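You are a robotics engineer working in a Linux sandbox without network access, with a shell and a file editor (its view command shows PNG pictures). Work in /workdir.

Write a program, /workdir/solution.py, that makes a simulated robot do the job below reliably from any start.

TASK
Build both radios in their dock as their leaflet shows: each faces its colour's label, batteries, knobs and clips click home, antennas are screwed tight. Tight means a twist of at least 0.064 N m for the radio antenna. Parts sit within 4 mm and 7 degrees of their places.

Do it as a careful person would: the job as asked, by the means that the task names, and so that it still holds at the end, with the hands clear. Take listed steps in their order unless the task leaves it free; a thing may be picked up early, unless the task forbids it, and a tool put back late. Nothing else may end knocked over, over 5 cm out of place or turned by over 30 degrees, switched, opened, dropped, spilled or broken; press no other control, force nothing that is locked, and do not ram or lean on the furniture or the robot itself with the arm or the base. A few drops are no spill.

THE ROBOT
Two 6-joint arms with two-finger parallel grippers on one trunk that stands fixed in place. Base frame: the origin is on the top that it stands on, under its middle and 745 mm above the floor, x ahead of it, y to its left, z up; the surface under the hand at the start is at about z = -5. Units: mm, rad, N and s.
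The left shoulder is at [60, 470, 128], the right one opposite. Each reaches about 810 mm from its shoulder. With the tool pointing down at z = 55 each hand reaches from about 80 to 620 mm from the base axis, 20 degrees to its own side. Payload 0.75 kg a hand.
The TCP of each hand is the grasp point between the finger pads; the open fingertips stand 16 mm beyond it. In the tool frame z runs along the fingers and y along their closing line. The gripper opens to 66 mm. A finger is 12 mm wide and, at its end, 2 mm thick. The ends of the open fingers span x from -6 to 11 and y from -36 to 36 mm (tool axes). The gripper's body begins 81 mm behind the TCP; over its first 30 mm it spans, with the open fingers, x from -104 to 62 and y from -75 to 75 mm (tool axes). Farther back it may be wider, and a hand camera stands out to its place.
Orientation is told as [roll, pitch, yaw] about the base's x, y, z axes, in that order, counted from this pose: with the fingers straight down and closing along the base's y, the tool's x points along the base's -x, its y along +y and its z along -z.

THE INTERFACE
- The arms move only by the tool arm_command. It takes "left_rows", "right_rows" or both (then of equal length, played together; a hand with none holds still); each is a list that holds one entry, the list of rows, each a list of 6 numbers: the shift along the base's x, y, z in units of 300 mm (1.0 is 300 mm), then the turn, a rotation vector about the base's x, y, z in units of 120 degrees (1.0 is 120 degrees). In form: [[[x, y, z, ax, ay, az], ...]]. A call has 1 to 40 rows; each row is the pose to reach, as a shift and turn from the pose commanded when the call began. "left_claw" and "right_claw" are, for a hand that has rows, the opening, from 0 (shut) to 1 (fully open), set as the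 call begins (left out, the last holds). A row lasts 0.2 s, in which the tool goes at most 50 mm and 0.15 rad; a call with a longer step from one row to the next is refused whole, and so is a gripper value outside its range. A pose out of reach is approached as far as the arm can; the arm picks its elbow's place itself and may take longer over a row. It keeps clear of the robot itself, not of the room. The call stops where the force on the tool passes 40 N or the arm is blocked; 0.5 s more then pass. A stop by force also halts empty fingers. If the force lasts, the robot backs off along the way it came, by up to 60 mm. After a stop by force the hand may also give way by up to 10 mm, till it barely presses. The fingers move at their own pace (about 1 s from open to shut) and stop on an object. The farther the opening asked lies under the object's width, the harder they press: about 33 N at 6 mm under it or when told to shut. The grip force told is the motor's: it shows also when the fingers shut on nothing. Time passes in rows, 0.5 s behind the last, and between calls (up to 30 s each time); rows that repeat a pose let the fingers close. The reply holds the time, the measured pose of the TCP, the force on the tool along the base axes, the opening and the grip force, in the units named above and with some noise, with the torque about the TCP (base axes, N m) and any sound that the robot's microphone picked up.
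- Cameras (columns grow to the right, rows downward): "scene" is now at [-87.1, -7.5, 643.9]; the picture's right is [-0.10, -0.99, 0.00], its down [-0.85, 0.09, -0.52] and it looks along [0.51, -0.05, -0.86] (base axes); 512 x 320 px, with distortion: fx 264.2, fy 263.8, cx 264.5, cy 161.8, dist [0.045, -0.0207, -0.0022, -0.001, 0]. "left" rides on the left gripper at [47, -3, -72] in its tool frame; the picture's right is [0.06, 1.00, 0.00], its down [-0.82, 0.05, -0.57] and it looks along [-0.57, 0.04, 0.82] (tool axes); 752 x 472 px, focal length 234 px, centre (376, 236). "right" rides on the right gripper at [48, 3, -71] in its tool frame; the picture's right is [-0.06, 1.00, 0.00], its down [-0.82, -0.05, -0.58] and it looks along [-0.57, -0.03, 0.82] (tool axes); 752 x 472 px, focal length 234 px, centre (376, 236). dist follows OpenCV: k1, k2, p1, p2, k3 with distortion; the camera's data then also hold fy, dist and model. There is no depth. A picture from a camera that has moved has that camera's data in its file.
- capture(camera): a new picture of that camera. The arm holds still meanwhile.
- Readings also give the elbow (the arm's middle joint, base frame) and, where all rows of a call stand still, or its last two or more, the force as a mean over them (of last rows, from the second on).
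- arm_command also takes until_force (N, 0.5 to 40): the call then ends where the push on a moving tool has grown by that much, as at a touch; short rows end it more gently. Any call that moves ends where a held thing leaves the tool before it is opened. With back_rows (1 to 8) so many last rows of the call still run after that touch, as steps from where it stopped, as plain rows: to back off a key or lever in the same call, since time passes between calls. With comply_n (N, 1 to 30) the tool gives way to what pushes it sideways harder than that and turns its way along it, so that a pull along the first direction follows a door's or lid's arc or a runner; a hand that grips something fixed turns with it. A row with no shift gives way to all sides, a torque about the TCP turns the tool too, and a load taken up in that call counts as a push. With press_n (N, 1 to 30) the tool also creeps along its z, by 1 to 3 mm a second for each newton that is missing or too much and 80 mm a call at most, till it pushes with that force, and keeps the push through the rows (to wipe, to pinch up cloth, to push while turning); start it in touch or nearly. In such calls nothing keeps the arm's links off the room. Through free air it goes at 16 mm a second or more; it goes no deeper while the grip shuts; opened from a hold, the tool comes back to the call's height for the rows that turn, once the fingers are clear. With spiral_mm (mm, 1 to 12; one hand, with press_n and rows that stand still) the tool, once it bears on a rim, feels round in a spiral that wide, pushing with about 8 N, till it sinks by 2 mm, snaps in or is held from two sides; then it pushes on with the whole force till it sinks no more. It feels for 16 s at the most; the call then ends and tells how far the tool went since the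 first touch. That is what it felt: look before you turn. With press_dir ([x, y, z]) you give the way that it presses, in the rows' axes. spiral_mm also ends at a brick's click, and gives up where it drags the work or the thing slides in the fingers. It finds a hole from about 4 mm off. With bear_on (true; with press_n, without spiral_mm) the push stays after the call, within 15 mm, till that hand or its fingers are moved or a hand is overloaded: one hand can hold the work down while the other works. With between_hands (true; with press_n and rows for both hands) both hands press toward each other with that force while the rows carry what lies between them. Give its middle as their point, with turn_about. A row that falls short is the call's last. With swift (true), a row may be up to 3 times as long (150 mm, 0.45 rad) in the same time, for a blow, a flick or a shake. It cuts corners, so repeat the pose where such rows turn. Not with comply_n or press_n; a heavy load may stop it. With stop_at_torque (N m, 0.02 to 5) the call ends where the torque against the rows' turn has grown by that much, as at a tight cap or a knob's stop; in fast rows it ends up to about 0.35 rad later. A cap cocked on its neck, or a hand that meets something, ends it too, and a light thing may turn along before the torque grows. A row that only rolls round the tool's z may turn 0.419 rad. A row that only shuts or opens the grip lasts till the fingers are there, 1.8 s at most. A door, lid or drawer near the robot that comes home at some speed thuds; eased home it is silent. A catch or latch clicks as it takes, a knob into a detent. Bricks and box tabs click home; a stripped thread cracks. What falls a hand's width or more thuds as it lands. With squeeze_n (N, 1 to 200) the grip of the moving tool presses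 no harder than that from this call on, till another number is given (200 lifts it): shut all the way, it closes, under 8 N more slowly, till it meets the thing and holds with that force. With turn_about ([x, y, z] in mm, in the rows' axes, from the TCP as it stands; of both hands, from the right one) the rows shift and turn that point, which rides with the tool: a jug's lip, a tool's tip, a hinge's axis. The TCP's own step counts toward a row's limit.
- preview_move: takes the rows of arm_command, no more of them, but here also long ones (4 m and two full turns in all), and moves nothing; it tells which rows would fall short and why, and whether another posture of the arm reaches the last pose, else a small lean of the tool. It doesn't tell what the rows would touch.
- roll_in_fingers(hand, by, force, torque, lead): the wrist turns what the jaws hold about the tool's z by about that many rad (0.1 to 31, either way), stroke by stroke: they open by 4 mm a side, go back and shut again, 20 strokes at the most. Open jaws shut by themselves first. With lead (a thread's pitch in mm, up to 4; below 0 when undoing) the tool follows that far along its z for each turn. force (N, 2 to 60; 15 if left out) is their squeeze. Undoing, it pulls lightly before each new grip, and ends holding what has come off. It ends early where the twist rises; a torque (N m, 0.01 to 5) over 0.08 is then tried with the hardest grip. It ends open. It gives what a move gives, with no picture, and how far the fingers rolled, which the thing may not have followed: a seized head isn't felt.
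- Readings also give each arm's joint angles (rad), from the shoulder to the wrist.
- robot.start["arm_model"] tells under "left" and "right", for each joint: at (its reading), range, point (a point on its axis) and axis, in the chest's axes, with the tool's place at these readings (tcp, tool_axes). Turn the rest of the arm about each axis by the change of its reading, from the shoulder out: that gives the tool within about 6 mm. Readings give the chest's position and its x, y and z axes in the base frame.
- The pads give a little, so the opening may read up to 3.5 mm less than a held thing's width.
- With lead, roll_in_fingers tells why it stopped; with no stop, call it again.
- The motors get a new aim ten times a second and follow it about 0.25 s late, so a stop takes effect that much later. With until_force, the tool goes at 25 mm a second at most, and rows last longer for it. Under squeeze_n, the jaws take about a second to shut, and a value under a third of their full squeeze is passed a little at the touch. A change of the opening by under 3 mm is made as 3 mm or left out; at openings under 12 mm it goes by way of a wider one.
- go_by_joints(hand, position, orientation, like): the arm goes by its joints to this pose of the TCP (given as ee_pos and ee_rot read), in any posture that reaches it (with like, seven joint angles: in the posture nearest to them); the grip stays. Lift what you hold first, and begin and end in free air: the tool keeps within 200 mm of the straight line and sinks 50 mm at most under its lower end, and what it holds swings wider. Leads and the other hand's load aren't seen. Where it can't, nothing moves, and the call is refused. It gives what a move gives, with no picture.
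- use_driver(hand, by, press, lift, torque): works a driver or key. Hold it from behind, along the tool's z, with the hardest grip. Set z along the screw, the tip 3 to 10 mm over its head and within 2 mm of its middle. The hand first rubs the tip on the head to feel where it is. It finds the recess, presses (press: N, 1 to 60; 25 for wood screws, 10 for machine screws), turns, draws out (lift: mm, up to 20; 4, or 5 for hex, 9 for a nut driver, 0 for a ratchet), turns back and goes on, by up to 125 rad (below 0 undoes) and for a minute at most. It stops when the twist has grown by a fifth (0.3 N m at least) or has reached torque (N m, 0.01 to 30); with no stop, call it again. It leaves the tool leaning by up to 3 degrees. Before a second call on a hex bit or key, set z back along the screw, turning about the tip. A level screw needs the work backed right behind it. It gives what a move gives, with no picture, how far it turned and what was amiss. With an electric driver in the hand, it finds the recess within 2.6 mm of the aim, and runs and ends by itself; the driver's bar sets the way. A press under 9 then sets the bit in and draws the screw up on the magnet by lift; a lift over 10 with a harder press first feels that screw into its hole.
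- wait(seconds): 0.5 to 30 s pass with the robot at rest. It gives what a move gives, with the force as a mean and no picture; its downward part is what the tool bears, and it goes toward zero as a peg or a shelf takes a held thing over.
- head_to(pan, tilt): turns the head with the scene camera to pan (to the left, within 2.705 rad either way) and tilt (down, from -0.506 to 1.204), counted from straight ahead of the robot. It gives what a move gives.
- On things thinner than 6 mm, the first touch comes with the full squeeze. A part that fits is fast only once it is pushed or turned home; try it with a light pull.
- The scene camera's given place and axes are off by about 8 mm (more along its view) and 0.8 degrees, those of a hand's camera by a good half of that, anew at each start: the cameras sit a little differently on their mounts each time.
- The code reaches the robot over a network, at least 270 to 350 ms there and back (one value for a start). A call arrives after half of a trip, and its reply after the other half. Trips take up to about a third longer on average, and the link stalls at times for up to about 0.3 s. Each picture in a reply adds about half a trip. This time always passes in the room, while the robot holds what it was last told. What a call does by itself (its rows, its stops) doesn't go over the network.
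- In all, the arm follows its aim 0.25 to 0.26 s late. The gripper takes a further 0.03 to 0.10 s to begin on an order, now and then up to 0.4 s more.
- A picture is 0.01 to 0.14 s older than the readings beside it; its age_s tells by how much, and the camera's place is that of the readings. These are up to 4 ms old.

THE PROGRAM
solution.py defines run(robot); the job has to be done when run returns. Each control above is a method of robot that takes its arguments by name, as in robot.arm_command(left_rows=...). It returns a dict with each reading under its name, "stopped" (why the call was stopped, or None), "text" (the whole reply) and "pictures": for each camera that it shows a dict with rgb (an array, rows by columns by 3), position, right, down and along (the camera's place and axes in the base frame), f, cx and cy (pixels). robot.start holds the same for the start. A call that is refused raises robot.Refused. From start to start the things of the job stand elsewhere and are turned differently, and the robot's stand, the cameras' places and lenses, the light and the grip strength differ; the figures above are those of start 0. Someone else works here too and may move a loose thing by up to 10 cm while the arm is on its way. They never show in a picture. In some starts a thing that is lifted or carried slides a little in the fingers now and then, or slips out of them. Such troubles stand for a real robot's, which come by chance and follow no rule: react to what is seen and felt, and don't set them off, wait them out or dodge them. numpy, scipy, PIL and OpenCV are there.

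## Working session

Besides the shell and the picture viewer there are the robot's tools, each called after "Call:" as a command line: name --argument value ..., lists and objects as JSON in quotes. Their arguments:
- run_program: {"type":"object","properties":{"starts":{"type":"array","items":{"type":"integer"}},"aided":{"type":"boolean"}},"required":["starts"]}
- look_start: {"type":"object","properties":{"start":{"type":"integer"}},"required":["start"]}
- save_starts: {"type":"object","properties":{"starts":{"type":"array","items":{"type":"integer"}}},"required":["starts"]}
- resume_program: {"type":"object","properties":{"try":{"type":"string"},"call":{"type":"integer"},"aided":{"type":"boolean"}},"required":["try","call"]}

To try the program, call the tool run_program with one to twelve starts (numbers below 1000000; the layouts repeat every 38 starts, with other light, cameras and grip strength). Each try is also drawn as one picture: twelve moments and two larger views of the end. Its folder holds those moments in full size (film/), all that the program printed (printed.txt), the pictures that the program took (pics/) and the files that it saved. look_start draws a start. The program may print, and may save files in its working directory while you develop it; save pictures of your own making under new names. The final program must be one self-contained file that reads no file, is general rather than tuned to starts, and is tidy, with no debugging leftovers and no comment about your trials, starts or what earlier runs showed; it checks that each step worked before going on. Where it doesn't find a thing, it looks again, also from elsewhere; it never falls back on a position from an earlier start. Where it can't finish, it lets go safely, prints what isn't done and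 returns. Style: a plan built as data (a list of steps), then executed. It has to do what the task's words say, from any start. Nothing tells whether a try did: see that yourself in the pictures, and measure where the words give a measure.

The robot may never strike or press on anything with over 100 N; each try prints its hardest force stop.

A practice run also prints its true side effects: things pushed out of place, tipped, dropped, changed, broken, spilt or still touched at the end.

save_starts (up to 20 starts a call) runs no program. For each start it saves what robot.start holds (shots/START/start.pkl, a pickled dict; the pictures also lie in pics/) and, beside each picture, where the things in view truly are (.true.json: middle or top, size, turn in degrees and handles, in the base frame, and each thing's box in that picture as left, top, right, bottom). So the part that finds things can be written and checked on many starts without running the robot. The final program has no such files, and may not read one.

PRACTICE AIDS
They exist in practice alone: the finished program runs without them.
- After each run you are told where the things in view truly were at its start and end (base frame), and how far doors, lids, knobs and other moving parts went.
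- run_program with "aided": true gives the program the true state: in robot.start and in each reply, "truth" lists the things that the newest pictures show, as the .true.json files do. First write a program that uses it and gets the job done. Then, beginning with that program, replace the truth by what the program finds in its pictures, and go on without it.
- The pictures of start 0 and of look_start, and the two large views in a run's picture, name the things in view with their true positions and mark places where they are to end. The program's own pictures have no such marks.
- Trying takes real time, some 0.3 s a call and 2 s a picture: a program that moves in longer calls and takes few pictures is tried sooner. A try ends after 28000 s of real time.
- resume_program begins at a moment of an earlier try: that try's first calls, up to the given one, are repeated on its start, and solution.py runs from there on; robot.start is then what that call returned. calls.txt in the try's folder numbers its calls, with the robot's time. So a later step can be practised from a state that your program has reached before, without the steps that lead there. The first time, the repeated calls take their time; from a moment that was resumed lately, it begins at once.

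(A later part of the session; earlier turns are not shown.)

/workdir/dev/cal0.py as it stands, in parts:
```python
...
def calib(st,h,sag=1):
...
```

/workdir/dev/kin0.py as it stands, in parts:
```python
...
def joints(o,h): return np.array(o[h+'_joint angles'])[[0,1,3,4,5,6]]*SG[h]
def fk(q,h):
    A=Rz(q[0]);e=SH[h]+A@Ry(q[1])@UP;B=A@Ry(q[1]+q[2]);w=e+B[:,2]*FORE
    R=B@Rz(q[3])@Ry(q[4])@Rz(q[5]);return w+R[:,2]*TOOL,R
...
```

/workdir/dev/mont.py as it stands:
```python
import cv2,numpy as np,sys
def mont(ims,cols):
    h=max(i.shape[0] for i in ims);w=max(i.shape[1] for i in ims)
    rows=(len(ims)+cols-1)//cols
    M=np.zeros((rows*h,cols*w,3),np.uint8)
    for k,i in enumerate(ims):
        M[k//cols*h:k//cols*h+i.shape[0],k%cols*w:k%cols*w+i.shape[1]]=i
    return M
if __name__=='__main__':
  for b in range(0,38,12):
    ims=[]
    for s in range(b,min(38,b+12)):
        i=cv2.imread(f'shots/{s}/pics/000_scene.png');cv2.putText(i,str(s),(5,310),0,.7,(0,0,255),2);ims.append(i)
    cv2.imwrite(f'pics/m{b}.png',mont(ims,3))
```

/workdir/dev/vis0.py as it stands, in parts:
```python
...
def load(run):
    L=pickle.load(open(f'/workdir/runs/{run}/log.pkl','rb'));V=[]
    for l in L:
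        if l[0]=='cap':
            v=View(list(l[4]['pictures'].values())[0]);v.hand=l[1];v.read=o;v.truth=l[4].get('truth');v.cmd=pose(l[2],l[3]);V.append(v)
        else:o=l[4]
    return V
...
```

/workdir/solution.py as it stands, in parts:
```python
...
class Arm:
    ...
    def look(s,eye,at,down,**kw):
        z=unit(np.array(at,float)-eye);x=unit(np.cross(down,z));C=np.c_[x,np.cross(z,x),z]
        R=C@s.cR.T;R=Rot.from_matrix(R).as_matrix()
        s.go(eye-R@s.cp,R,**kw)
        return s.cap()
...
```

View /workdir/start0/pics/000_scene.png

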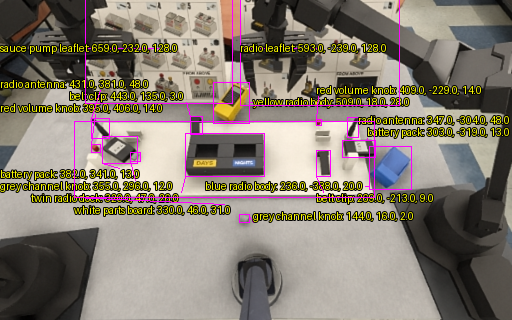

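View /workdir/pics/m0.png

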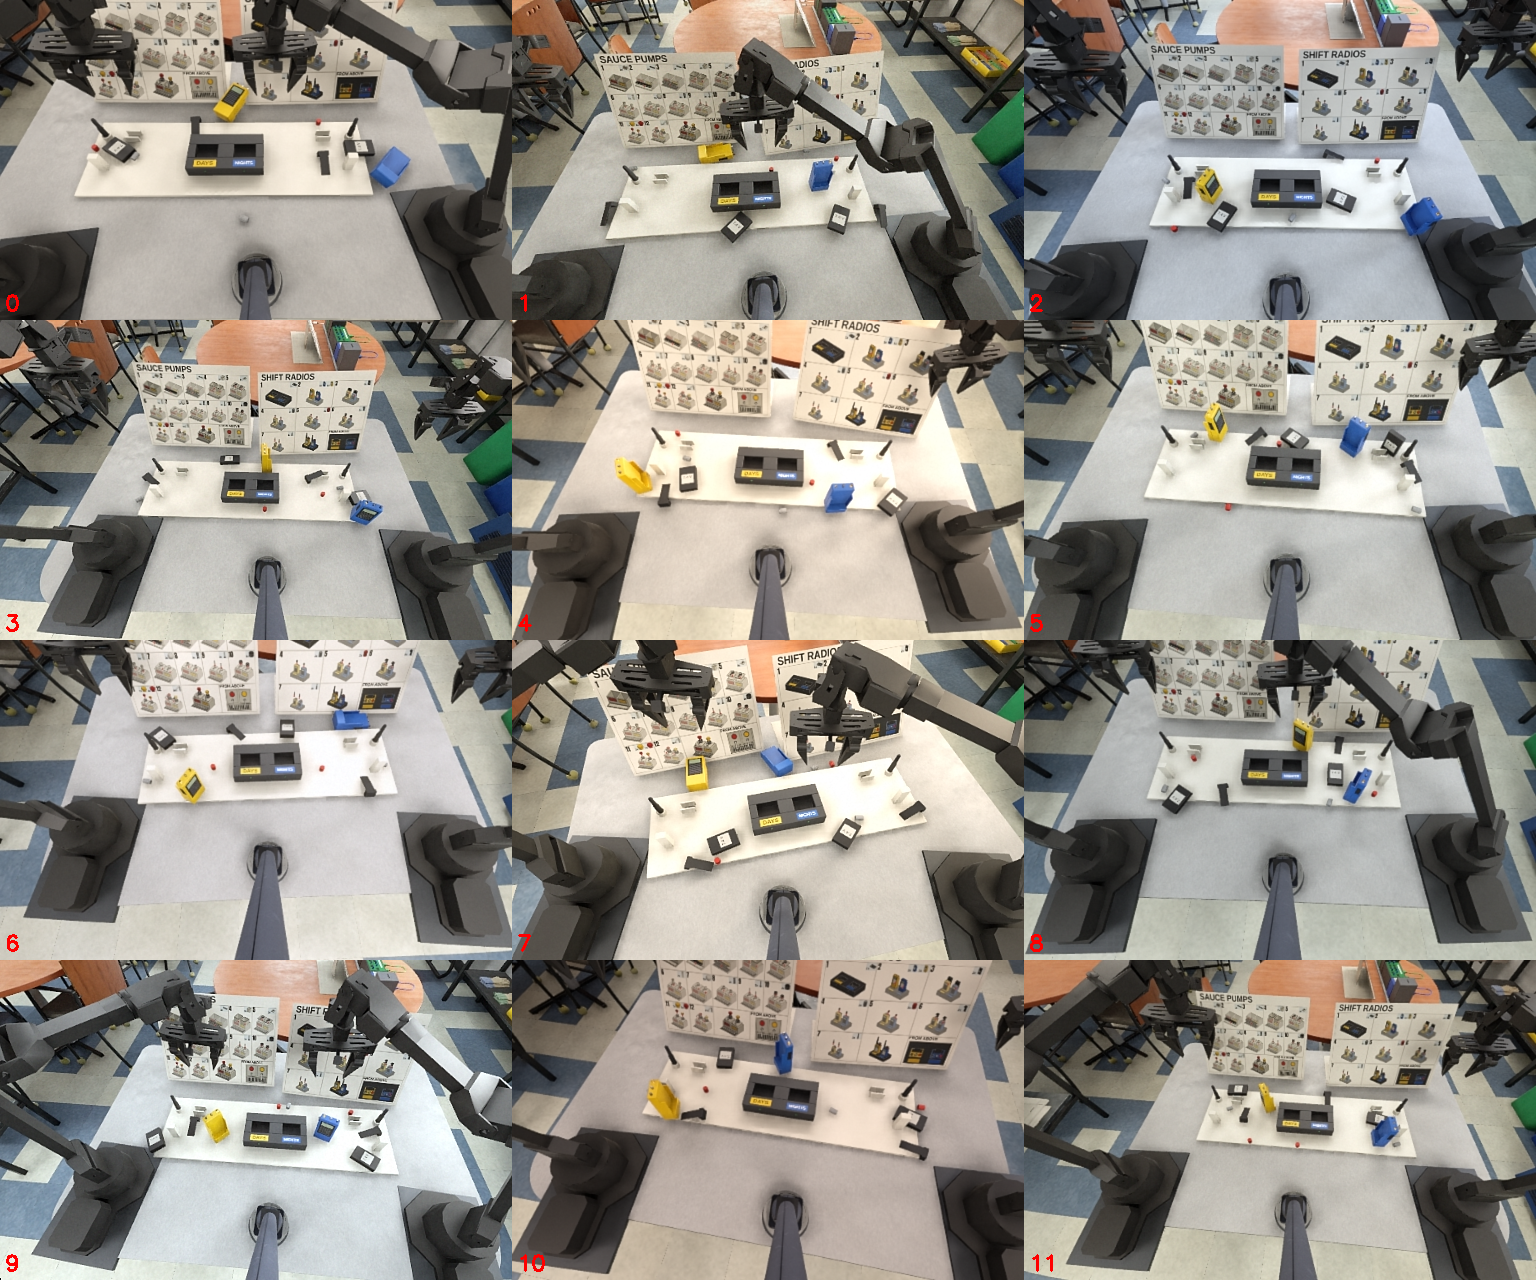

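```bash
cd /workdir && python -c "
import sys
sys.path.insert(0,'dev')
from vis0 import *
V=load('007_start22')
print(len(V))
ims=[cv2.resize(v.rgb[...,::-1],None,fx=.66,fy=.66) for v in V[0:57:6]]
cv2.imwrite('pics/a.png',mont(ims[:9],3))
"; sed -n '/^def run/,$p' runs/007_start22/solution.py
```

```text
57
def run(robot):
    R=Arm(robot,'right');L=Arm(robot,'left');rng=np.random.default_rng(int(abs(robot.start['left_ee_pos'][0])))
    LOG.append(('start','left',0,0,robot.start))
    try:
        for A,s in((R,-1),(L,1)):A.go([300,s*400,280],R0,claw=1)
        R.cap('scene')
        c=np.mean([t['centre'] for t in LOG[-1][4]['truth'] if 'antenna' in t['name']],0)-[70,0,20]
        for A,s in((R,-1),(L,1)):
            k=0
            while k<16:
                Rm=Rz(rng.uniform(-3.14,3.14))@Ry(rng.uniform(-.5,.9))@Rx(rng.uniform(-.6,.6))@R0
                d=unit(-A.cp+[15,rng.uniform(-15,15),0]);p=c-Rm@(d*rng.uniform(230,370)+A.cp)
                q=ik(p,Rm,A.h)
                if p[2]<165 or p[0]>380 or (p-Rm[:,2]*200)[0]>430 or (p-Rm[:,2]*200)[0]<130 or (q<LO+.1).any() or (q>HI-.1).any() or q[4]<.5 or q[2]<.6 or abs(q[3])>1.5:continue
                k+=1
                A.go(A.p+[0,0,40],A.R,hold=0)
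                goq(A,ik(p+[0,0,40],Rm,A.h),hold=0)
                A.go(p,Rm,hold=2);A.cap()
                if k%4==0:
                    for j in range(3):
                        A.go(A.p+rng.normal(size=3)*6,rv(rng.normal(size=3)*.02)@A.R,hold=2);A.cap()
            A.go([300,s*400,280],A.R);goq(A,ik(A.p,R0,A.h))
    finally: dump()
```

View /workdir/pics/a.png

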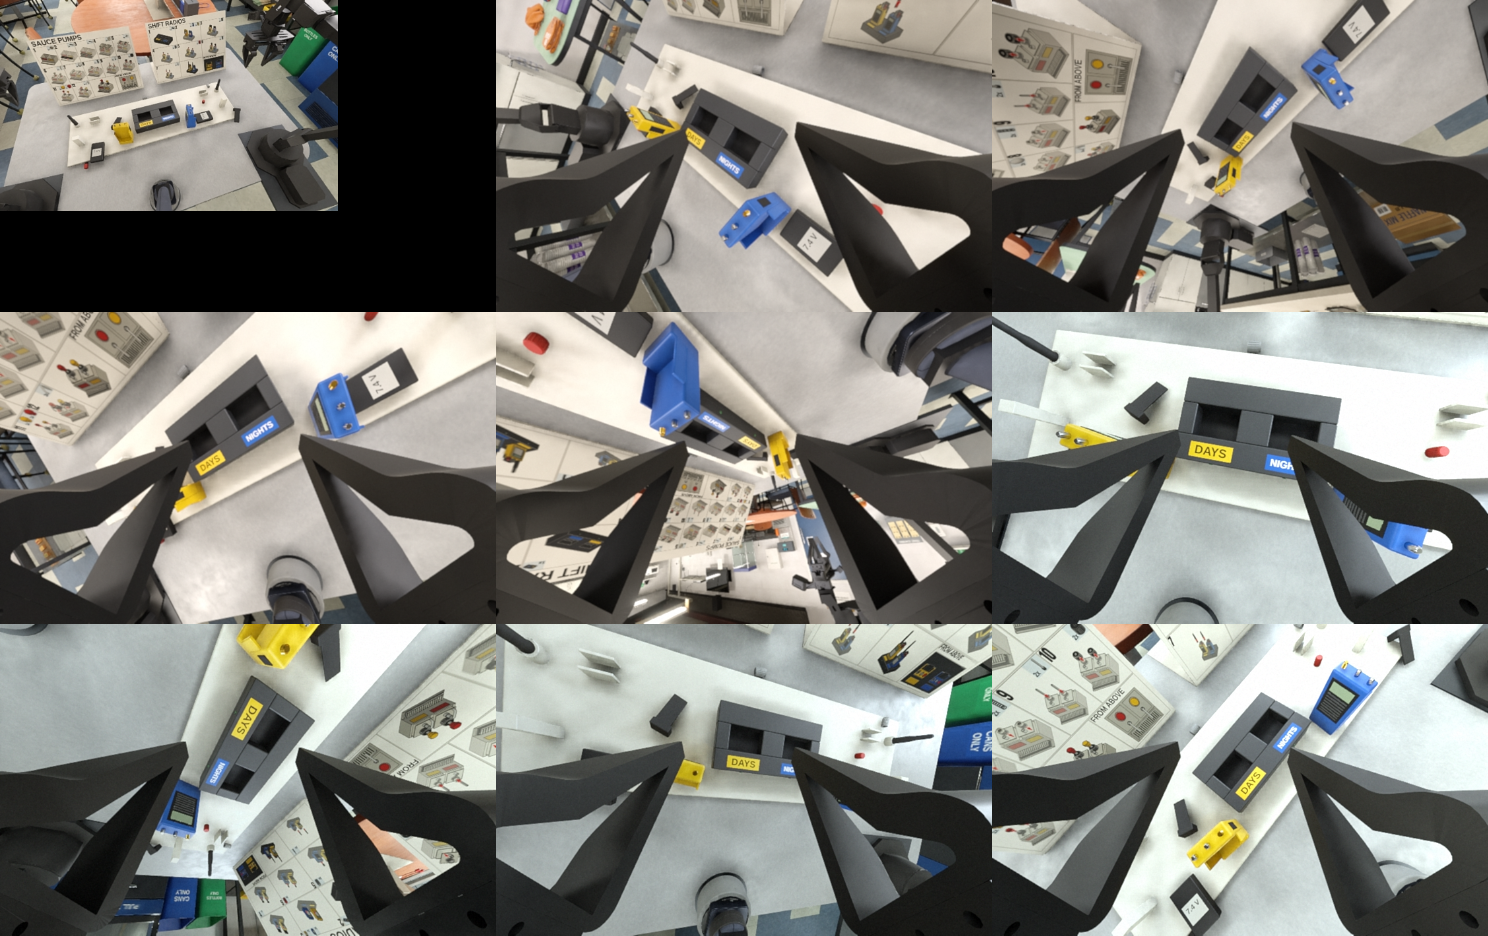

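```bash
cd /workdir && rm -f dev/vt2.pkl dev/hull.npy && df -h /workdir | tail -1 && python -c "
import sys,pickle
sys.path.insert(0,'dev')
from kin0 import *
np.set_printoptions(precision=3,suppress=True,linewidth=200)
E=[];P=[]
for s in range(38):
    o=pickle.load(open(f'shots/{s}/start.pkl','rb'))
    for h in('left','right'):
        E.append(fk(joints(o,h),h)[0]-o[h+'_ee_pos']);P.append(o[h+'_ee_pos'])
print(np.abs(E).max(0));P=np.array(P);print(P[::2].min(0),P[::2].max(0),P[1::2].min(0),P[1::2].max(0))
print({k:v for k,v in o.items() if k not in('pictures','arm_model','text')})
for c in o['pictures']:print(c,{k:v for k,v in o['pictures'][c].items() if k!='rgb'})
C=pickle.load(open('dev/calib.pkl','rb'))
for k,(x,M) in C.items():print(k,x[:3],x[3:6]*.115,x[6:9],x[9:12]*.115,x[12:18]*.115)
L=pickle.load(open('runs/007_start2/log.pkl','rb'))
print(L[5][4]['text']);print([ (t['name'],t['centre'],t['yaw'],t['tilt']) for t in L[3][4]['truth']])
"

```

```text
/dev/vda        252G  2.6G   79G   4% /
[0.544 0.608 0.711]
[271.4 126.6 226.2] [425.8 473.7 342.4] [ 266.1 -471.3  202.5] [397.   -3.4 324.7]
{'stopped': None, 'time_s': 0.0, 'left_ee_pos': [357.6, 400.7, 269.5], 'left_ee_rot': [0.002, 0.014, 0.0], 'left_wrist_force': [-0.6, 0.3, -0.2], 'left_moment': [-0.04, -0.02, -0.01], 'left_finger_gap': 66.0, 'left_finger_force': 0.0, 'left_joint angles': [0.227, -0.162, 0.0, 1.614, 0.002, 1.703, 0.227], 'left_elbow': [70.0, 468.1, 434.1], 'right_ee_pos': [395.4, -471.3, 203.3], 'right_ee_rot': [-0.004, 0.012, -0.004], 'right_wrist_force': [-0.2, -0.1, 0.2], 'right_moment': [-0.04, 0.01, 0.03], 'right_finger_gap': 66.0, 'right_finger_force': 0.1, 'right_joint angles': [-0.002, -0.066, 0.0, 1.731, -0.003, 1.491, 0.0], 'right_elbow': [99.0, -469.8, 431.0], 'chest position': [-0.1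, -0.1, 128.0], 'chest axes': [[1.0, 0.0, 0.0], [0.0, 1.0, 0.0], [0.0, 0.0, 1.0]], 'head pan, tilt': [-0.054, 1.201]}
scene {'position': array([-100.4,   -3.3,  632.4]), 'right': array([-0.055, -0.999,  0.   ]), 'down': array([-0.931,  0.051, -0.362]), 'along': array([ 0.362, -0.02 , -0.932]), 'f': 219.3, 'cx': 264.5, 'cy': 161.8, 'fy': 218.9, 'dist': array([ 0.045, -0.021, -0.002, -0.001,  0.   ]), 'model': 'radial', 'age_s': 0.044}
right {'position': array([ 348. , -468. ,  276.2]), 'right': array([ 0.062,  0.998, -0.005]), 'down': array([ 0.824, -0.049,  0.565]), 'along': array([ 0.563, -0.04 , -0.825]), 'f': 234.5, 'cx': 376.0, 'cy': 236.0, 'age_s': 0.029}
left {'position': array([310.2, 398.2, 339.9]), 'right': array([-0.059,  0.998,  0.002]), 'down': array([0.825, 0.048, 0.564]), 'along': array([ 0.563,  0.035, -0.826]), 'f': 234.5, 'cx': 376.0, 'cy': 236.0, 'age_s': 0.023}
(2, 'right') [-2.997 -1.824  1.71 ] [ 0.171 -0.327 -0.765] [ 6.1   -1.006  1.11 ] [-0.014 -0.443  0.017] [ 0.016  0.772 -0.214  0.145  1.75  -0.783]
(2, 'left') [ 4.544  1.355 -4.387] [ 0.186 -0.1   -0.145] [ 1.74  -1.277  0.164] [ 0.119  0.138 -0.232] [-0.232 -0.057 -0.242  1.497  0.744 -0.128]
(4, 'right') [ 2.666 -1.22   3.149] [-0.301 -0.162 -0.572] [0.356 2.261 0.356] [-0.489  0.331  0.702] [ 0.702 -0.147 -0.637 -4.277  0.614 -0.587]
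(4, 'left') [ 3.736 -1.16  -3.158] [0.167 0.344 1.155] [-0.308 -0.535  2.758] [ 0.193  0.02  -0.168] [-0.169 -0.2    0.369  1.024 -0.798  1.144]
(22, 'right') [-2.907  1.45   2.794] [ 0.171  0.504 -1.304] [ 3.03  -5.937  1.477] [ 0.1   -0.245 -0.805] [-0.805  0.055  0.161  5.872  0.107 -1.285]
(22, 'left') [-3.401  3.945  0.655] [0.216 0.042 0.369] [-3.981 -0.464  0.522] [ 0.091  0.63  -0.111] [-0.111 -0.475 -0.106  0.639 -0.986  0.41 ]
time_s: 8.2
left_ee_pos: [300.7, 398.5, 280.4]
left_ee_rot: [0.002, 0.004, -0.003]
left_wrist_force: [4.6, -2.0, 3.5]
left_moment: [0.11, 0.16, 0.03]
left_finger_gap: 65.9
left_finger_force: 0.0
left_joint angles: [0.29, -0.34, 0.0, 1.745, -0.002, 1.742, 0.286]
left_elbow: [18.1, 482.9, 431.1]
right_ee_pos: [263.5, -111.3, 298.7]
right_ee_rot: [0.356, 0.061, 0.921]
right_wrist_force: [-4.7, -5.8, -4.9]
right_moment: [0.01, -0.08, -0.04]
right_finger_gap: 65.9
right_finger_force: 0.0
right_joint angles: [0.887, 0.25, 0.0, 1.047, 0.374, 1.897, 0.086]
right_elbow: [143.0, -368.0, 403.8]
right joints allow a turn about the tool's z of: [2.967, -3.142]
chest position: [0.2, -0.1, 128.0]
chest axes: [[1.0, 0.0, 0.0], [0.0, 1.0, 0.0], [0.0, 0.0, 1.0]]
head pan, tilt: [-0.058, 0.956]
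[('yellow radio body', [289.0, 203.0, 61.0], -27.0, 0), ('blue radio body', [155.0, -353.0, 61.0], 8.0, 0), ('battery pack', [215.0, 166.0, 10.0], 59.0, 90), ('grey channel knob', [345.0, 349.0, 9.0], 141.0, 90), ('red volume knob', [191.0, 296.0, 1.0], 44.0, 0), ('belt clip', [315.0, 276.0, 6.0], 90.0, 72), ('radio antenna', [382.0, 318.0, 45.0], -95.0, 0), ('battery pack', [240.0, -175.0, 10.0], -31.0, 90), ('grey channel knob', [196.0, -29.0, 9.0], -127.0, 90), ('red volume knob', [373.0, -319.0, 11.0], -33.0, 0), ('belt clip', [404.0, -183.0, 4.0], 159.0, 79), ('radio antenna', [322.0, -370.0, 45.0], -95.0, 0), ('radio leaflet', [558.0, -287.0, 125.0], -93.0, 0), ('sauce pump leaflet', [614.0, 177.0, 125.0], -95.0, 0)]
```

```bash
cd /workdir && cat > src/a_geometry.py <<'E'
"""Builds the two radios in their dock.

Everything is reckoned in the dock's frame: the origin is under the dock's middle on the board,
x runs from the yellow to the blue label, y away from the labels and z up. Lengths are in mm.
"""
import itertools
from collections import namedtuple

import cv2
import numpy as np
from scipy import ndimage
from scipy.spatial import ConvexHull
from scipy.spatial.transform import Rotation


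class Setback(Exception):
    """A step did not work out; it may be tried again after another look."""


# ---------------------------------------------------------------- poses (4 x 4, also in stacks)

DEG = np.pi / 180
X, Y, Z = np.eye(3)
DICE = np.random.default_rng(0)


def length(v):
    return np.linalg.norm(v, axis=-1)


def unit(v):
    return v / np.maximum(length(v), 1e-9)[..., None]


def rot(vector):
    vector = np.array(vector, float)
    return Rotation.from_rotvec(vector.reshape(-1, 3)).as_matrix().reshape(vector.shape + (3,))


def rotvec(matrix):
    return Rotation.from_matrix(matrix.reshape(-1, 3, 3)).as_rotvec().reshape(matrix.shape[:-1])


def pose(place=(0, 0, 0), turn=np.eye(3)):
    stack = np.broadcast_shapes(np.shape(place)[:-1], np.shape(turn)[:-2])
    result = np.zeros(stack + (4, 4))
    result[..., :3, :3], result[..., :3, 3], result[..., 3, 3] = turn, place, 1
    return result


def spin(vector):
    return pose(turn=rot(vector))


def inv(frame):
    back = frame[..., :3, :3].swapaxes(-1, -2)
    return pose(-(back @ frame[..., :3, 3:])[..., 0], back)


def carry(frame, points):
    """Points given in the frame (or in each of a stack of frames), in the outer axes."""
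    shift = frame[:3, 3] if frame.ndim == 2 else frame[..., None, :3, 3]
    return np.asarray(points, float) @ frame[..., :3, :3].swapaxes(-1, -2) + shift


def moved(frame, step):
    """The frame shifted by step[:3] and turned about its own origin by step[3:], along the outer axes."""
    return pose(frame[..., :3, 3] + step[..., :3], rot(step[..., 3:]) @ frame[..., :3, :3])


def change(start, end):
    """The step with which moved() leads from start to end."""
    turn = end[..., :3, :3] @ start[..., :3, :3].swapaxes(-1, -2)
    return np.concatenate([end[..., :3, 3] - start[..., :3, 3], rotvec(turn)], -1)


def swing(a, b):
    """The shortest turn that takes direction a to direction b."""
    axis = np.cross(a, b)
    return unit(axis) * np.arctan2(length(axis), np.dot(a, b))


def doubt(shift, turn):
    """The covariance of a step, from its spreads in mm and in degrees."""
    return np.diag(np.r_[np.ones(3) * shift, np.ones(3) * turn * DEG] ** 2)


# ---------------------------------------------------------------- solids

# Each ink is the mix of red, green and blue that is higher inside an outline than outside.
NONE, DARK, LIGHT, YELLOW, BLUE, RED, GREY = range(7)
INKS = np.array([[0, 0, 0], [-.33, -.34, -.33], [.33, .34, .33], [.5, .5, -1], [-1, 0, 1],
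                 [1, -.5, -.5], [.33, .34, .33]], np.float32)


class Solid:
    """A convex piece: the hull of some corners, grown by a rounding."""

    def __init__(self, corners, ink=NONE, rounding=0.0, spacing=2.5):
        self.corners, self.ink, self.rounding = np.array(corners, float), ink, rounding
        hull = ConvexHull(self.corners)
        planes = hull.equations[np.unique(hull.equations.round(3) + 0.0, axis=0, return_index=True)[1]]
        self.normals, self.offsets = planes[:, :3], planes[:, 3] - rounding
        edges = {}
        for i, near in enumerate(hull.neighbors):
            for j in near:
                one, other = hull.equations[i, :3], hull.equations[j, :3]
                if i < j and one @ other < 0.9999:
                    edges[tuple(sorted(set(hull.simplices[i]) & set(hull.simplices[j])))] = one, other
        samples = []
        for (i, j), (one, other) in sorted(edges.items()):
            a, run = self.corners[i], self.corners[j] - self.corners[i]
            count = int(length(run) / spacing + 0.73)
            samples += [(a + run * (k + .5) / count, unit(run), one, other) for k in range(count)]
        self.samples = np.array(samples).reshape(-1, 4, 3)

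    def distance(self, points):
        return (points @ self.normals.T + self.offsets).max(-1)

    def entry(self, eye, points):
        """At what share of the way from the eye to each point the piece begins (inf: missed)."""
        slope, height = (points - eye) @ self.normals.T, self.normals @ eye + self.offsets
        cut = -height / np.where(np.abs(slope) < 1e-9, 1e-9, slope)
        near, far = np.where(slope < 0, cut, 0).max(1), np.where(slope >= 0, cut, np.inf).min(1)
        return np.where(near < far, near, np.inf)

    def outline(self, eye):
        """Points of the outline as seen from the eye, and the way out of it at each."""
        point, run, one, other = self.samples.transpose(1, 0, 2)
        ray = point - eye
        rim = ((ray * one).sum(1) + self.rounding) * ((ray * other).sum(1) + self.rounding) < 0
        out = unit(np.cross(run[rim], ray[rim]))
        out *= np.sign((out * (one + other)[rim]).sum(1))[:, None]
        return point[rim] + self.rounding * out, out


def box(x, y, z, ink=NONE, rounding=0.0, spacing=2.5):
    spans = [(min(span) + rounding, max(span) - rounding) for span in (x, y, z)]
    return Solid(list(itertools.product(*spans)), ink, rounding, spacing)


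def lathe(x, y, rings, ink=NONE, rounding=0.0, spacing=2.0, sides=20):
    """An upright round piece; rings are (height, radius)."""
    angles = (np.arange(sides) + .5) * 2 * np.pi / sides
    low, high = rings[0][0] + rounding, rings[-1][0] - rounding
    return Solid([(x + (r - rounding) * np.cos(a), y + (r - rounding) * np.sin(a), np.clip(z, low, high))
                  for z, r in rings for a in angles], ink, rounding, spacing)


class Shape:
    """Solids that form one rigid thing, with points spread over its edges."""

    def __init__(self, *solids):
        self.solids = solids
        rims = np.vstack([s.samples[:, 0] + s.rounding * unit(s.samples[:, 2] + s.samples[:, 3]) for s in solids])
        self.points = rims[np.unique(np.round(rims / 4.5), axis=0, return_index=True)[1]]
        self.low = np.min([s.corners.min(0) - s.rounding for s in solids], 0)
        self.high = np.max([s.corners.max(0) + s.rounding for s in solids], 0)
        self.middle, self.radius = (self.low + self.high) / 2, length(self.high - self.low) / 2


class Thing:
    """A shape at a pose."""

    def __init__(self, shape, frame=np.eye(4)):
        self.shape, self.pose = shape, frame

    @property
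    def middle(self):
        return carry(self.pose, self.shape.middle)

    def distance(self, points, within=np.inf):
        """How far the points are from the thing; beyond `within` a lower bound will do."""
        local = carry(inv(self.pose), points)
        bound = length(np.maximum(np.maximum(self.shape.low - local, local - self.shape.high), 0))
        near = bound <= within
        exact = np.min([solid.distance(local[near]) for solid in self.shape.solids], 0)
        bound[near] = np.where(bound[near] > 0, np.maximum(exact, bound[near]), exact)
        return bound

    def hides(self, eye, points, spared=None):
        """Which points the thing hides from the eye; `spared` names a solid for each that does not count."""
        ray, centre = unit(points - eye), self.middle - eye
        near = np.flatnonzero(centre @ centre - np.maximum(ray @ centre, 0) ** 2 < self.shape.radius ** 2)
        hidden = np.zeros(len(points), bool)
        if len(near):
            back = inv(self.pose)
            eye, local = carry(back, eye), carry(back, points[near])
            for k, solid in enumerate(self.shape.solids):
                hidden[near] |= (solid.entry(eye, local) < .998) & (spared is None or spared[near] != k)
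        return hidden
E
cat > src/b_shapes.py <<'E'


# ---------------------------------------------------------------- the things of the job

TABLE_Z = -10.0
DOCK_TOP = 42.0
SIDES = (-1, 1)

DOCK = Thing(Shape(
    box((-100, 100), (-55, 55), (0, DOCK_TOP), DARK, 2, 4),
    box((-78, -22), (-49, -30), (42.1, 42.3), YELLOW), box((22, 78), (-49, -30), (42.1, 42.3), BLUE),
    *[box((s * 20.5, s * 79.5), (-21.5, 21.5), (42, 42.05), DARK) for s in SIDES]))
BOARD = Thing(Shape(box((-380, 380), (-110, 130), (-.6, -.5), LIGHT, 0, 8),
                    box((-379.5, 379.5), (-109.5, 129.5), (TABLE_Z, -.7), spacing=50)))
STANDS = [Thing(shape, pose((s * x, y, 0))) for s in SIDES for x, y, shape in (
    (270, 70, Shape(*[box((-20, 20), (k * 9, k * 13), (0, 18), GREY, .5) for k in SIDES])),
    (325, -30, Shape(box((-12, 12), (-8, 8), (0, 62), GREY, 1))),
    (345, 70, Shape(lathe(0, 0, [(0, 12), (10, 12)], GREY))))]
FIXTURES = [DOCK, BOARD] + STANDS
LEAFLET = Shape(Solid([(x, y, z) for x in (-210, 210) for y, z in ((-96, 0), (-94, 0), (-1, 265), (1, 265))],
                      GREY, 0, 8),
                Solid([(x, y, z) for x in (-208, 208) for y, z in ((-92, 0), (96, 0), (0, 262))], spacing=50))


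def body_shape(ink):
    """A radio's body, from the middle of its underside; the screen looks along -y."""
    return Shape(box((-28, 28), (-20, 2), (0, 110), ink, 4), box((-28, 28), (-8, 20), (0, 26), ink, 3.6),
                 *[box((s * 25, s * 28), (-2, 13.6), (22, 84.5), ink, .5) for s in SIDES],
                 *[lathe(x, -9, [(110, 3), (118, 3)], sides=8) for x in (-19.3, 0, 19.3)],
                 box((-22, 22), (-20.3, -20.1), (37, 102), DARK), box((-28.3, -28.1), (-15, -3), (58, 90), DARK))


BATTERY = Shape(box((-24, 24), (-8, 8), (0, 78), DARK, 2), box((-17, 17), (8.1, 8.3), (20, 50), LIGHT))
CLIP = Shape(box((-15, 15), (-10.5, 10.5), (55, 68), DARK, 1.8), box((-12, 12), (7.6, 10.5), (0, 56), DARK, .4))
GREY_KNOB = Shape(lathe(0, 0, [(0, 7.4), (22, 7.4)], GREY, 1.2))
RED_KNOB = Shape(lathe(0, 0, [(0, 7.1), (17, 7.1)], RED, 1))
ANTENNA = Shape(lathe(0, 0, [(0, 7.5), (46, 7.5), (55, 5.5)], DARK), lathe(0, 0, [(53, 5.5), (85, 5)], DARK, 1))


def finger_pieces(sections, side, ink=NONE, spacing=4.0):
    """Solids between cross-sections (z, x from, x to, y from, y to); y counts outward from the pad."""
    rings = [[(x, side * y, z) for x in (x0, x1) for y in (y0, y1)] for z, x0, x1, y0, y1 in sections]
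    return [Solid(a + b, ink, 0, spacing) for a, b in zip(rings, rings[1:])]


FINGER_TIP = [(16, -1.47, 8.37, 0, 1.88), (-15, -12.67, 14.62, 3.09, 15.43)]
FINGER_ROOT = [(-14, -12.67, 14.62, 2.8, 15.43), (-35, -27, 22, 4, 25), (-45, -31, 29, 5, 28),
               (-56, -31, 29, 5.5, 29), (-72, -22, 22, 5.5, 30)]
FINGERS = [Shape(*finger_pieces(FINGER_TIP, s, DARK, 1), *finger_pieces(FINGER_ROOT, s, spacing=12)) for s in SIDES]
OPEN = 66.0


def fingers_at(tool, gap):
    return [Thing(shape, tool @ pose(Y * s * gap / 2)) for s, shape in zip(SIDES, FINGERS)]
E
cat > src/c_vision.py <<'E'


# ---------------------------------------------------------------- pictures and outlines

def camera_pose(picture):
    turn = np.stack([picture["right"], picture["down"], picture["along"]], 1)
    return pose(picture["position"], rot(rotvec(turn)))


def sample(image, pixels, smooth=True, outside=None):
    """The image's values at these pixels (an array of any shape whose last axis is column, row)."""
    flat = pixels.reshape(-1, 2).astype(np.float32)
    rows = np.pad(flat, ((0, 1024 - len(flat) % 1024), (0, 0))).reshape(-1, 1024, 2)
    border = dict(borderMode=cv2.BORDER_REPLICATE) if outside is None else dict(borderValue=(outside,) * 4)
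    values = cv2.remap(image, np.clip(rows, -9, 9999), None, int(smooth), **border)
    return values.reshape((-1,) + image.shape[2:])[:len(flat)].reshape(pixels.shape[:-1] + image.shape[2:])


class View:
    """A picture without distortion, and the pose of the camera that took it."""

    def __init__(self, picture, frame):
        self.rgb, self.f, self.pose = np.ascontiguousarray(picture["rgb"], np.uint8), picture["f"], frame
        self.centre = np.array([picture["cx"], picture["cy"]]) - .5
        if "dist" in picture:
            lens = np.array([[self.f, 0, self.centre[0]], [0, picture["fy"], self.centre[1]], [0, 0, 1]])
            plain = lens.copy()
            plain[1, 1] = self.f
            self.rgb = cv2.undistort(self.rgb, lens, np.array(picture["dist"], float), None, plain)
        self.blind = np.zeros(self.rgb.shape[:2], np.uint8)

    @property
    def eye(self):
        return self.pose[:3, 3]

    def project(self, points):
        local = carry(inv(self.pose), points)
        return self.f * local[..., :2] / np.maximum(local[..., 2:], 1e-3) + self.centre

    def on_level(self, pixels, height):
        """Where the rays of these pixels meet the level plane at that height."""
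        rays = np.c_[(pixels - self.centre) / self.f, np.ones(len(pixels))] @ self.pose[:3, :3].T
        return self.eye + rays * (height - self.eye[2]) / rays[:, 2:]

    def shows(self, points):
        return sample(self.blind, self.project(points), False, 1) == 0

    def cover(self, things, margin=0):
        """The mask of the pixels that the things take up, widened by a margin."""
        mask = np.zeros_like(self.blind)
        for thing in things:
            eye = carry(inv(thing.pose), self.eye)
            for solid in thing.shape.solids:
                points = carry(thing.pose, np.vstack([solid.corners, solid.outline(eye)[0]]))
                points = points[(points - self.eye) @ self.pose[:3, 2] > 5]
                if len(points) > 2:
                    corners = cv2.convexHull(np.round(self.project(points) * 4).astype(np.int32))
                    cv2.fillConvexPoly(mask, corners, 1, shift=2)
        return cv2.dilate(mask, np.ones((2 * margin + 1,) * 2, np.uint8))

    def outline(self, thing, others=()):
        """The visible points of a thing's outline, the way out of it at each, and their inks."""
        eye = carry(inv(thing.pose), self.eye)
        rims = [(k, *solid.outline(eye)) for k, solid in enumerate(thing.shape.solids) if solid.ink != NONE]
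        owner = np.concatenate([np.full(len(points), k) for k, points, _ in rims])
        points = carry(thing.pose, np.vstack([rim[1] for rim in rims]))
        out = np.vstack([rim[2] for rim in rims]) @ thing.pose[:3, :3].T
        seen = self.shows(points) & ~thing.hides(self.eye, points + .3 * out, owner)
        for other in others:
            if other is not thing and seen.any():
                seen[seen] = ~other.hides(self.eye, points[seen] + .3 * out[seen])
        inks = np.array([solid.ink for solid in thing.shape.solids])[owner]
        return points[seen], out[seen], inks[seen]

    def outlines(self, things, others=()):
        return [np.concatenate(column) for column in zip(*[self.outline(t, [*things, *others]) for t in things])]

    def edges(self, points, out, inks, reach):
        """How many pixels beyond each outline point the picture has its edge, and how clear it is (0 to 1)."""
        normal = unit((out @ self.pose[:3, :3])[:, :2])[:, None]
        k = 2 if reach < 8 else 1
        steps = np.arange(-reach - 1.5, reach + 1.6, 1 / k)
        pixels = self.project(points)[:, None] + normal * steps[:, None]
        colours = np.mean([sample(self.rgb, pixels + n * normal[..., ::-1] * (-1, 1)) for n in (-1, 0, 1)], 0)
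        tone, light = (colours * INKS[inks][:, None]).sum(2), colours.mean(2)
        drop = tone[:, :-2 * k] - tone[:, 2 * k:]
        drop[inks == GREY] = np.abs(drop[inks == GREY])
        drop *= sample(self.blind, pixels[:, k:-k], False, 1) == 0
        steps, contrast = steps[k:-k], drop / (light[:, k:-k] + 15)
        peak = (drop[:, 1:-1] >= drop[:, :-2]) & (drop[:, 1:-1] > drop[:, 2:])
        merit = peak * np.sqrt(np.maximum(contrast[:, 1:-1], 0)) * np.exp(-.5 * (steps[1:-1] / reach) ** 2)
        row, best = np.arange(len(points)), merit.argmax(1) + 1
        before, at, after = drop[row, best - 1], drop[row, best], drop[row, best + 1]
        offset = steps[best] + np.clip(.5 * (before - after) / np.minimum(before - 2 * at + after, -1e-6), -.5, .5) / k
        inner, outer = light[row, np.maximum(best - k, 0)], light[row, np.minimum(best + 3 * k, light.shape[1] - 1)]
        glare = .9 * (outer - inner) / (outer + inner + 1)  # the brighter side spreads into the darker
        return offset + glare, np.clip((contrast[row, best] - .04) / .2, 0, 1) * (merit.max(1) > 0)

    def pull(self, outline, pivot, reach):
        """Normal equations (6 x 7) for the step about the pivot that lays an outline on the picture's edges."""
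        points, out, inks = outline
        if not len(points):
            return np.zeros((6, 7))
        offset, clear = self.edges(points, out, inks, reach)
        scale = max(reach / 4, .5)
        weight = clear / (1 + (offset / scale) ** 2) ** 2 / (2 * scale) ** 2
        depth = (points - self.eye) @ self.pose[:3, 2]
        gain = out * (self.f / depth / length((out @ self.pose[:3, :3])[:, :2]))[:, None]
        rows = np.c_[gain, np.cross(points - pivot, gain)]
        return (rows * weight[:, None]).T @ np.c_[rows, offset]

    def support(self, outline):
        """For each outline point, whether the picture has an edge there."""
        if not len(outline[0]):
            return np.zeros(0, bool)
        offset, clear = self.edges(*outline, 3)
        return (np.abs(offset) < 1.2) & (clear > .1)


def settle(frame, pull, reaches, spread, prior=None):
    """Moves a pose onto the pictures' edges; pull(pose, reach) gives the normal equations."""
    prior, stiffness = frame if prior is None else prior, np.linalg.inv(spread)
    for reach in reaches:
        system = pull(frame, reach)
        frame = moved(frame, np.linalg.solve(system[:, :6] + stiffness, system[:, 6] + stiffness @ change(frame, prior)))
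    return frame


def hunt(frame, spread, merit, rounds, count=400):
    """Random search that narrows in on the pose of highest merit(poses, round)."""
    mean = np.zeros(6)
    for stage in rounds:
        steps = mean + DICE.standard_normal((count, 6)) @ np.linalg.cholesky(spread + doubt(.01, .001)).T
        best = steps[np.argsort(-merit(moved(frame, steps), stage))[:count // 16]]
        mean, spread = best.mean(0), 1.2 * np.cov(best.T) + .05 * spread
    return moved(frame, mean)


def fixture_pull(view, others, reach):
    system = view.pull(view.outlines(FIXTURES, others), view.eye, reach)
    system[:, 6] *= -1
    return system


def locate_camera(view, spread, others=()):
    """Finds a view's pose from the dock and the board; returns the share of their outline that fits."""
    prior = view.pose
    points, out, inks = view.outlines([DOCK, BOARD], others)
    chosen = DICE.permutation(np.flatnonzero(length(points - view.eye) < 2 * view.eye[2] + 100))[:400]
    if len(chosen) < 20:
        return 0.0
    points, inks, normal = points[chosen], INKS[inks[chosen]], unit((out[chosen] @ prior[:3, :3])[:, :2])

    def seen_from(frames):
        return view.project(carry(prior @ inv(frames), points))

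    def merit(frames, blur):
        image, pixels = cv2.GaussianBlur(view.rgb, (0, 0), blur * .6).astype(np.float32), seen_from(frames)
        drop = ((sample(image, pixels - normal * blur) - sample(image, pixels + normal * blur)) * inks).sum(2)
        return (np.tanh(drop / 60) * (sample(view.blind, pixels, False, 1) == 0)).mean(1)

    def pull(frame, reach):
        view.pose = frame
        return fixture_pull(view, others, reach)

    scatter = np.median(length(seen_from(moved(prior, DICE.multivariate_normal(np.zeros(6), spread, 30))).std(0)))
    start = hunt(prior, spread, merit, (7, 7, 5, 5, 4, 3, 2), 600) if scatter > 2.5 else prior
    view.pose = settle(start, pull, (7, 5, 3, 2, 2) if scatter > 1 else (5, 3, 2), spread, prior)
    fits = view.support(view.outlines([DOCK, BOARD], others))
    return fits.sum() / max(len(fits), 1)
E
cat > src/d_arm.py <<'E'


# ---------------------------------------------------------------- an arm

UPPER_ARM, FOREARM, HAND = np.array([59.55, 0, 300]), 300.0, 199.7
LOWEST = np.array([-3.0, -1.7, .47, -2.6, .3, -2.97])
HIGHEST = np.array([3.0, 1.17, 2.95, 2.6, 2.1, 2.97])
SAG = np.array([0, -.016, 0, 0, 0, 0])  # by how much a joint's aim has to lead it against gravity
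FRICTION = np.array([.003, .014, .009, .004, .005, .0045])  # and against friction, either way
DOWN = np.diag([-1.0, 1, -1])


def links(joints):
    """Elbow and tool pose, seen from the shoulder."""
    q = np.moveaxis(np.asarray(joints), -1, 0)[..., None]
    waist = rot(Z * q[0])
    elbow, forearm = waist @ rot(Y * q[1]) @ UPPER_ARM, waist @ rot(Y * (q[1] + q[2]))
    hand = forearm @ rot(Z * q[3]) @ rot(Y * q[4]) @ rot(Z * q[5])
    return elbow, pose(elbow + forearm[..., 2] * FOREARM + hand[..., 2] * HAND, hand)


def joints_for(tool):
    """The joint angles for a tool pose seen from the shoulder; out of reach, the elbow comes out straight."""
    x, y, z = np.moveaxis(tool[..., :3, 3] - tool[..., :3, 2] * HAND, -1, 0)
    span, upper, crank = np.sqrt(x * x + y * y + z * z), length(UPPER_ARM), np.arctan2(UPPER_ARM[0], UPPER_ARM[2])
    waist = np.arctan2(y, x)
    lean = np.arctan2(np.hypot(x, y), z)
    lean -= np.arccos(np.clip((upper ** 2 + span ** 2 - FOREARM ** 2) / (2 * upper * span), -1, 1))
    bend = np.arccos(np.clip((span ** 2 - upper ** 2 - FOREARM ** 2) / (2 * upper * FOREARM), -1, 1))
    m = (rot(Z * waist[..., None]) @ rot(Y * (lean + bend)[..., None])).swapaxes(-1, -2) @ tool[..., :3, :3]
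    return np.stack([waist, lean - crank, bend + crank, np.arctan2(m[..., 1, 2], m[..., 0, 2]),
                     np.arccos(np.clip(m[..., 2, 2], -1, 1)), np.arctan2(m[..., 2, 1], -m[..., 2, 0])], -1)


def within_limits(joints):
    bracket_free = (joints[..., 4] < 1.8) | (np.abs(joints[..., 5]) < 2.1)
    return ((joints > LOWEST) & (joints < HIGHEST)).all(-1) & bracket_free


class Calibration:
    """Learns from the hand's pictures where the shoulder, the joints' zeros and the camera truly are."""

    LOOSE = np.r_[[12] * 3, [1.2 * DEG] * 3, np.array([.1, 1, 1, 4, 2, 2]) * DEG, [4] * 3, [.7 * DEG] * 3]
    NOISE = doubt(.35, .08)

    def __init__(self, shoulder, mount):
        self.nominal = shoulder, mount
        self.errors, self.spread = np.zeros(18), np.diag(self.LOOSE ** 2)
        self.sightings, self.finger_sighting = [], None

    def shoulder(self, errors=None):
        return moved(self.nominal[0], (self.errors if errors is None else errors)[..., :6])

    def mount(self, errors=None):
        return moved(self.nominal[1], (self.errors if errors is None else errors)[..., 12:])

    def tool(self, joints, errors=None):
        errors = self.errors if errors is None else errors
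        return self.shoulder(errors) @ links(joints + errors[..., 6:12])[1]

    def elbow(self, joints):
        return carry(self.shoulder(), links(joints + self.errors[6:12])[0])

    def camera(self, joints, errors=None):
        return self.tool(joints, errors) @ self.mount(errors)

    def joints(self, tool):
        return joints_for(inv(self.shoulder()) @ tool) - self.errors[6:12]

    def slopes(self, model):
        """How a pose that depends on the errors changes with each of them (... x 6 x 18)."""
        trials = self.errors + np.diag(self.LOOSE) * 1e-3
        here = model(self.errors)
        steps = change(here, model(trials.reshape((18,) + (1,) * (here.ndim - 2) + (18,))))
        return np.moveaxis(steps, 0, -1) / (self.LOOSE * 1e-3)

    def camera_doubt(self, joints):
        slopes = self.slopes(lambda errors: self.camera(joints, errors))
        return slopes @ self.spread @ slopes.T + self.NOISE

    def add(self, joints, camera, system):
        """Takes in that the camera was found at that pose, with the normal equations that held it there."""
        self.sightings.append((joints, camera, np.linalg.solve(np.eye(6) + system[:, :6] @ self.NOISE, system)))
        self.solve()

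    def add_fingers(self, mount, system):
        self.finger_sighting = mount, np.linalg.solve(np.eye(6) + system[:, :6] @ doubt(.15, .03), system)
        self.solve()

    def solve(self):
        joints, cameras, systems = (np.array(column) for column in zip(*self.sightings))
        terms = [(lambda errors: self.camera(joints, errors), cameras, systems)]
        if self.finger_sighting:
            terms.append((lambda errors: self.mount(errors) @ np.eye(4)[None], *(a[None] for a in self.finger_sighting)))
        for robust in (0, 1, 1):
            matrix, vector = np.diag(self.LOOSE ** -2.0), -self.errors / self.LOOSE ** 2
            for model, found, system in terms:
                miss, slopes = change(found, model(self.errors))[..., None], self.slopes(model)
                strain = system[..., :6] @ miss
                trusted = slopes.swapaxes(1, 2) / (1 + robust * (miss * strain).sum(1) / 20)[..., None]
                matrix += (trusted @ system[..., :6] @ slopes).sum(0)
                vector += (trusted @ (system[..., 6:] - strain)).sum(0)[:, 0]
            self.spread = np.linalg.inv(matrix)
            self.errors = self.errors + self.spread @ vector


class Arm:
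    """One arm: its readings, its moves in the dock's frame and its camera."""

    def __init__(self, robot, side):
        self.robot, self.side, self.name = robot, side, "left" if side < 0 else "right"
        self.shoulder = pose((60, -470 * side, 128))
        self.read(robot.start)
        self.lead = np.clip(0, SAG - FRICTION, SAG + FRICTION)  # of each joint's aim over the joint
        self.mount = inv(self.shoulder @ links(self.joints)[1]) @ camera_pose(robot.start["pictures"][self.name])
        self.rest = joints_for(pose((210, 0, 170), DOWN))
        self.model = self.load = self.grasp = None

    def read(self, reply):
        turn = Rotation.from_euler("xyz", reply[self.name + "_ee_rot"]).as_matrix() @ DOWN
        self.joints = joints_for(inv(self.shoulder) @ pose(reply[self.name + "_ee_pos"], turn))
        self.gap, self.force = reply[self.name + "_finger_gap"], np.array(reply[self.name + "_wrist_force"])
        return reply

    @property
    def tool(self):
        return self.model.tool(self.joints)

    def follow(self, path, gap=None, dwell=1, **options):
        """Goes through these joint angles, one a row, aiming ahead of each joint by what it trails."""
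        path = [*path] + [path[-1]] * dwell
        if gap is not None:
            options[self.name + "_claw"] = float(np.clip(gap / OPEN, 0, 1))
        for first in range(0, len(path), 40):
            here, lead, aims = self.joints, self.lead, []
            for joints in path[first:first + 40]:
                lead = np.where(np.abs(joints - here) > 2e-4, SAG + FRICTION * np.sign(joints - here), lead)
                here = joints
                aims.append(joints + lead)
            rows = change(links(self.joints + self.lead)[1], links(aims)[1]) / np.repeat([300, 120 * DEG], 3)
            reply = self.read(self.robot.arm_command(**{self.name + "_rows": [rows.tolist()]}, **options))
            self.lead = np.clip(0 if reply["stopped"] else aims[-1] - self.joints, SAG - FRICTION, SAG + FRICTION)
            if reply["stopped"]:
                break
        return reply

    def paced(self, corners, speed=34.0):
        """Rows along straight pieces between joint angles, gathering and losing speed gently."""
        corners = [self.joints, *corners]
        fine = np.vstack([np.linspace(a, b, 40) for a, b in zip(corners, corners[1:])])
        steps = change(links(fine[:-1])[1], links(fine[1:])[1])
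        cost = np.max([length(steps[:, :3]) / speed, length(steps[:, 3:]) / .115, np.abs(np.diff(fine, axis=0)).max(1) / .16], 0)
        way = np.r_[0, np.cumsum(cost + 1e-9)]
        count = int(way[-1] + 1.9)
        pace = np.minimum(1, .55 * np.minimum(np.arange(count) + 1, count - np.arange(count)))
        marks = np.cumsum(pace) / pace.sum() * way[-1]
        return np.stack([np.interp(marks, way, column) for column in fine.T], 1)

    def line(self, goal, start=None):
        """Joint angles along the straight line of the tool to a pose."""
        start = self.tool if start is None else start
        step = change(start, goal)
        count = int(max(length(step[:3]) / 8, length(step[3:]) / .08)) + 1
        return self.model.joints(moved(start, np.linspace(0, 1, count + 1)[1:, None] * step))

    def capture(self):
        """A view from the hand's camera at the pose that the calibration expects."""
        picture = self.robot.capture(camera=self.name)["pictures"][self.name]
        view = View(picture, self.model.camera(self.joints))
        view.blind = view.cover(fingers_at(self.tool, self.gap), 4 if self.model.finger_sighting else 14)
        view.arm, view.joints = self, self.joints
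        return view
E
cat > dev/mk.sh <<'E'
#!/bin/sh
# usage: mk.sh [extra files]; builds dev/lib.py (library) and solution.py (library + extras)
cd /workdir; cat src/*.py > dev/lib.py; cat src/*.py "$@" > solution.py
E
sh dev/mk.sh; cd dev; time python -c "
from lib import *
import pickle
class R: start=pickle.load(open('../shots/0/start.pkl','rb'))
a=Arm(R,-1);print(a.joints,a.rest,R.start['left_joint angles']);print(len(FINGERS[0].points),len(BATTERY.points),len(ANTENNA.points),len(body_shape(BLUE).points))
print(a.paced([a.rest]).round(2))
L=pickle.load(open('../runs/008_start2/log.pkl','rb'))
D=[]
for l in L:
    if l[0]=='go':
        a=Arm(R,-1 if l[1]=='left' else 1);a.read(l[4]);D.append(joints_for(inv(a.shoulder)@pose(l[2],l[3]))-a.joints)
D=np.array(D);print((D[:12]*1000).round());print(np.percentile(D*1000,[10,50,90],axis=0).round())
"
```

```text
[-6.87177785e-01  4.09058353e-02  1.41608449e+00  6.59690718e-04
  1.69803990e+00 -6.84053466e-01] [ 0.         -0.46250671  1.78183384  0.          1.82226553  0.        ] [0.688, 0.042, 0.0, 1.415, 0.0, 1.7, 0.682]
129 150 180 428
[[-0.65  0.01  1.44  0.    1.71 -0.64]
 [-0.57 -0.04  1.48  0.    1.72 -0.57]
 [-0.5  -0.1   1.52  0.    1.73 -0.49]
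 [-0.42 -0.16  1.56  0.    1.75 -0.41]
 [-0.33 -0.22  1.61  0.    1.76 -0.33]
 [-0.24 -0.28  1.65  0.    1.78 -0.24]
 [-0.15 -0.35  1.7   0.    1.79 -0.15]
 [-0.06 -0.42  1.75  0.    1.81 -0.06]
 [ 0.   -0.46  1.78  0.    1.82  0.  ]]
[[ -4.  -4.   2.   3. -20.   4.]
 [ -3.  -6.   5.   2. -22.   2.]
 [ -3.  -6.   5.   2. -22.   2.]
 [ -3.  -6.   5.   2. -22.   2.]
 [ -3.  -6.   5.   2. -22.   2.]
 [ -3.  -6.   5.   2. -22.   2.]
 [ -3.  -6.   5.   2. -22.   2.]
 [  0.  -4.   3.   7. -17.   4.]
 [ -1.  -5.   3.   6. -12.   4.]
 [ -2. -10.  10.   8. -18.   5.]
 [ -3.  -5.   5.   6. -13.   1.]
 [ -2.  -5.   3.   7. -15.   5.]]
[[ -7. -30.  -2.   2. -22.  -3.]
 [ -4. -22.   6.   8. -17.   0.]
 [ -1.  -2.  17.   9. -10.   5.]]
real	0m0.448s
user	0m0.605s
sys	0m0.032s
```

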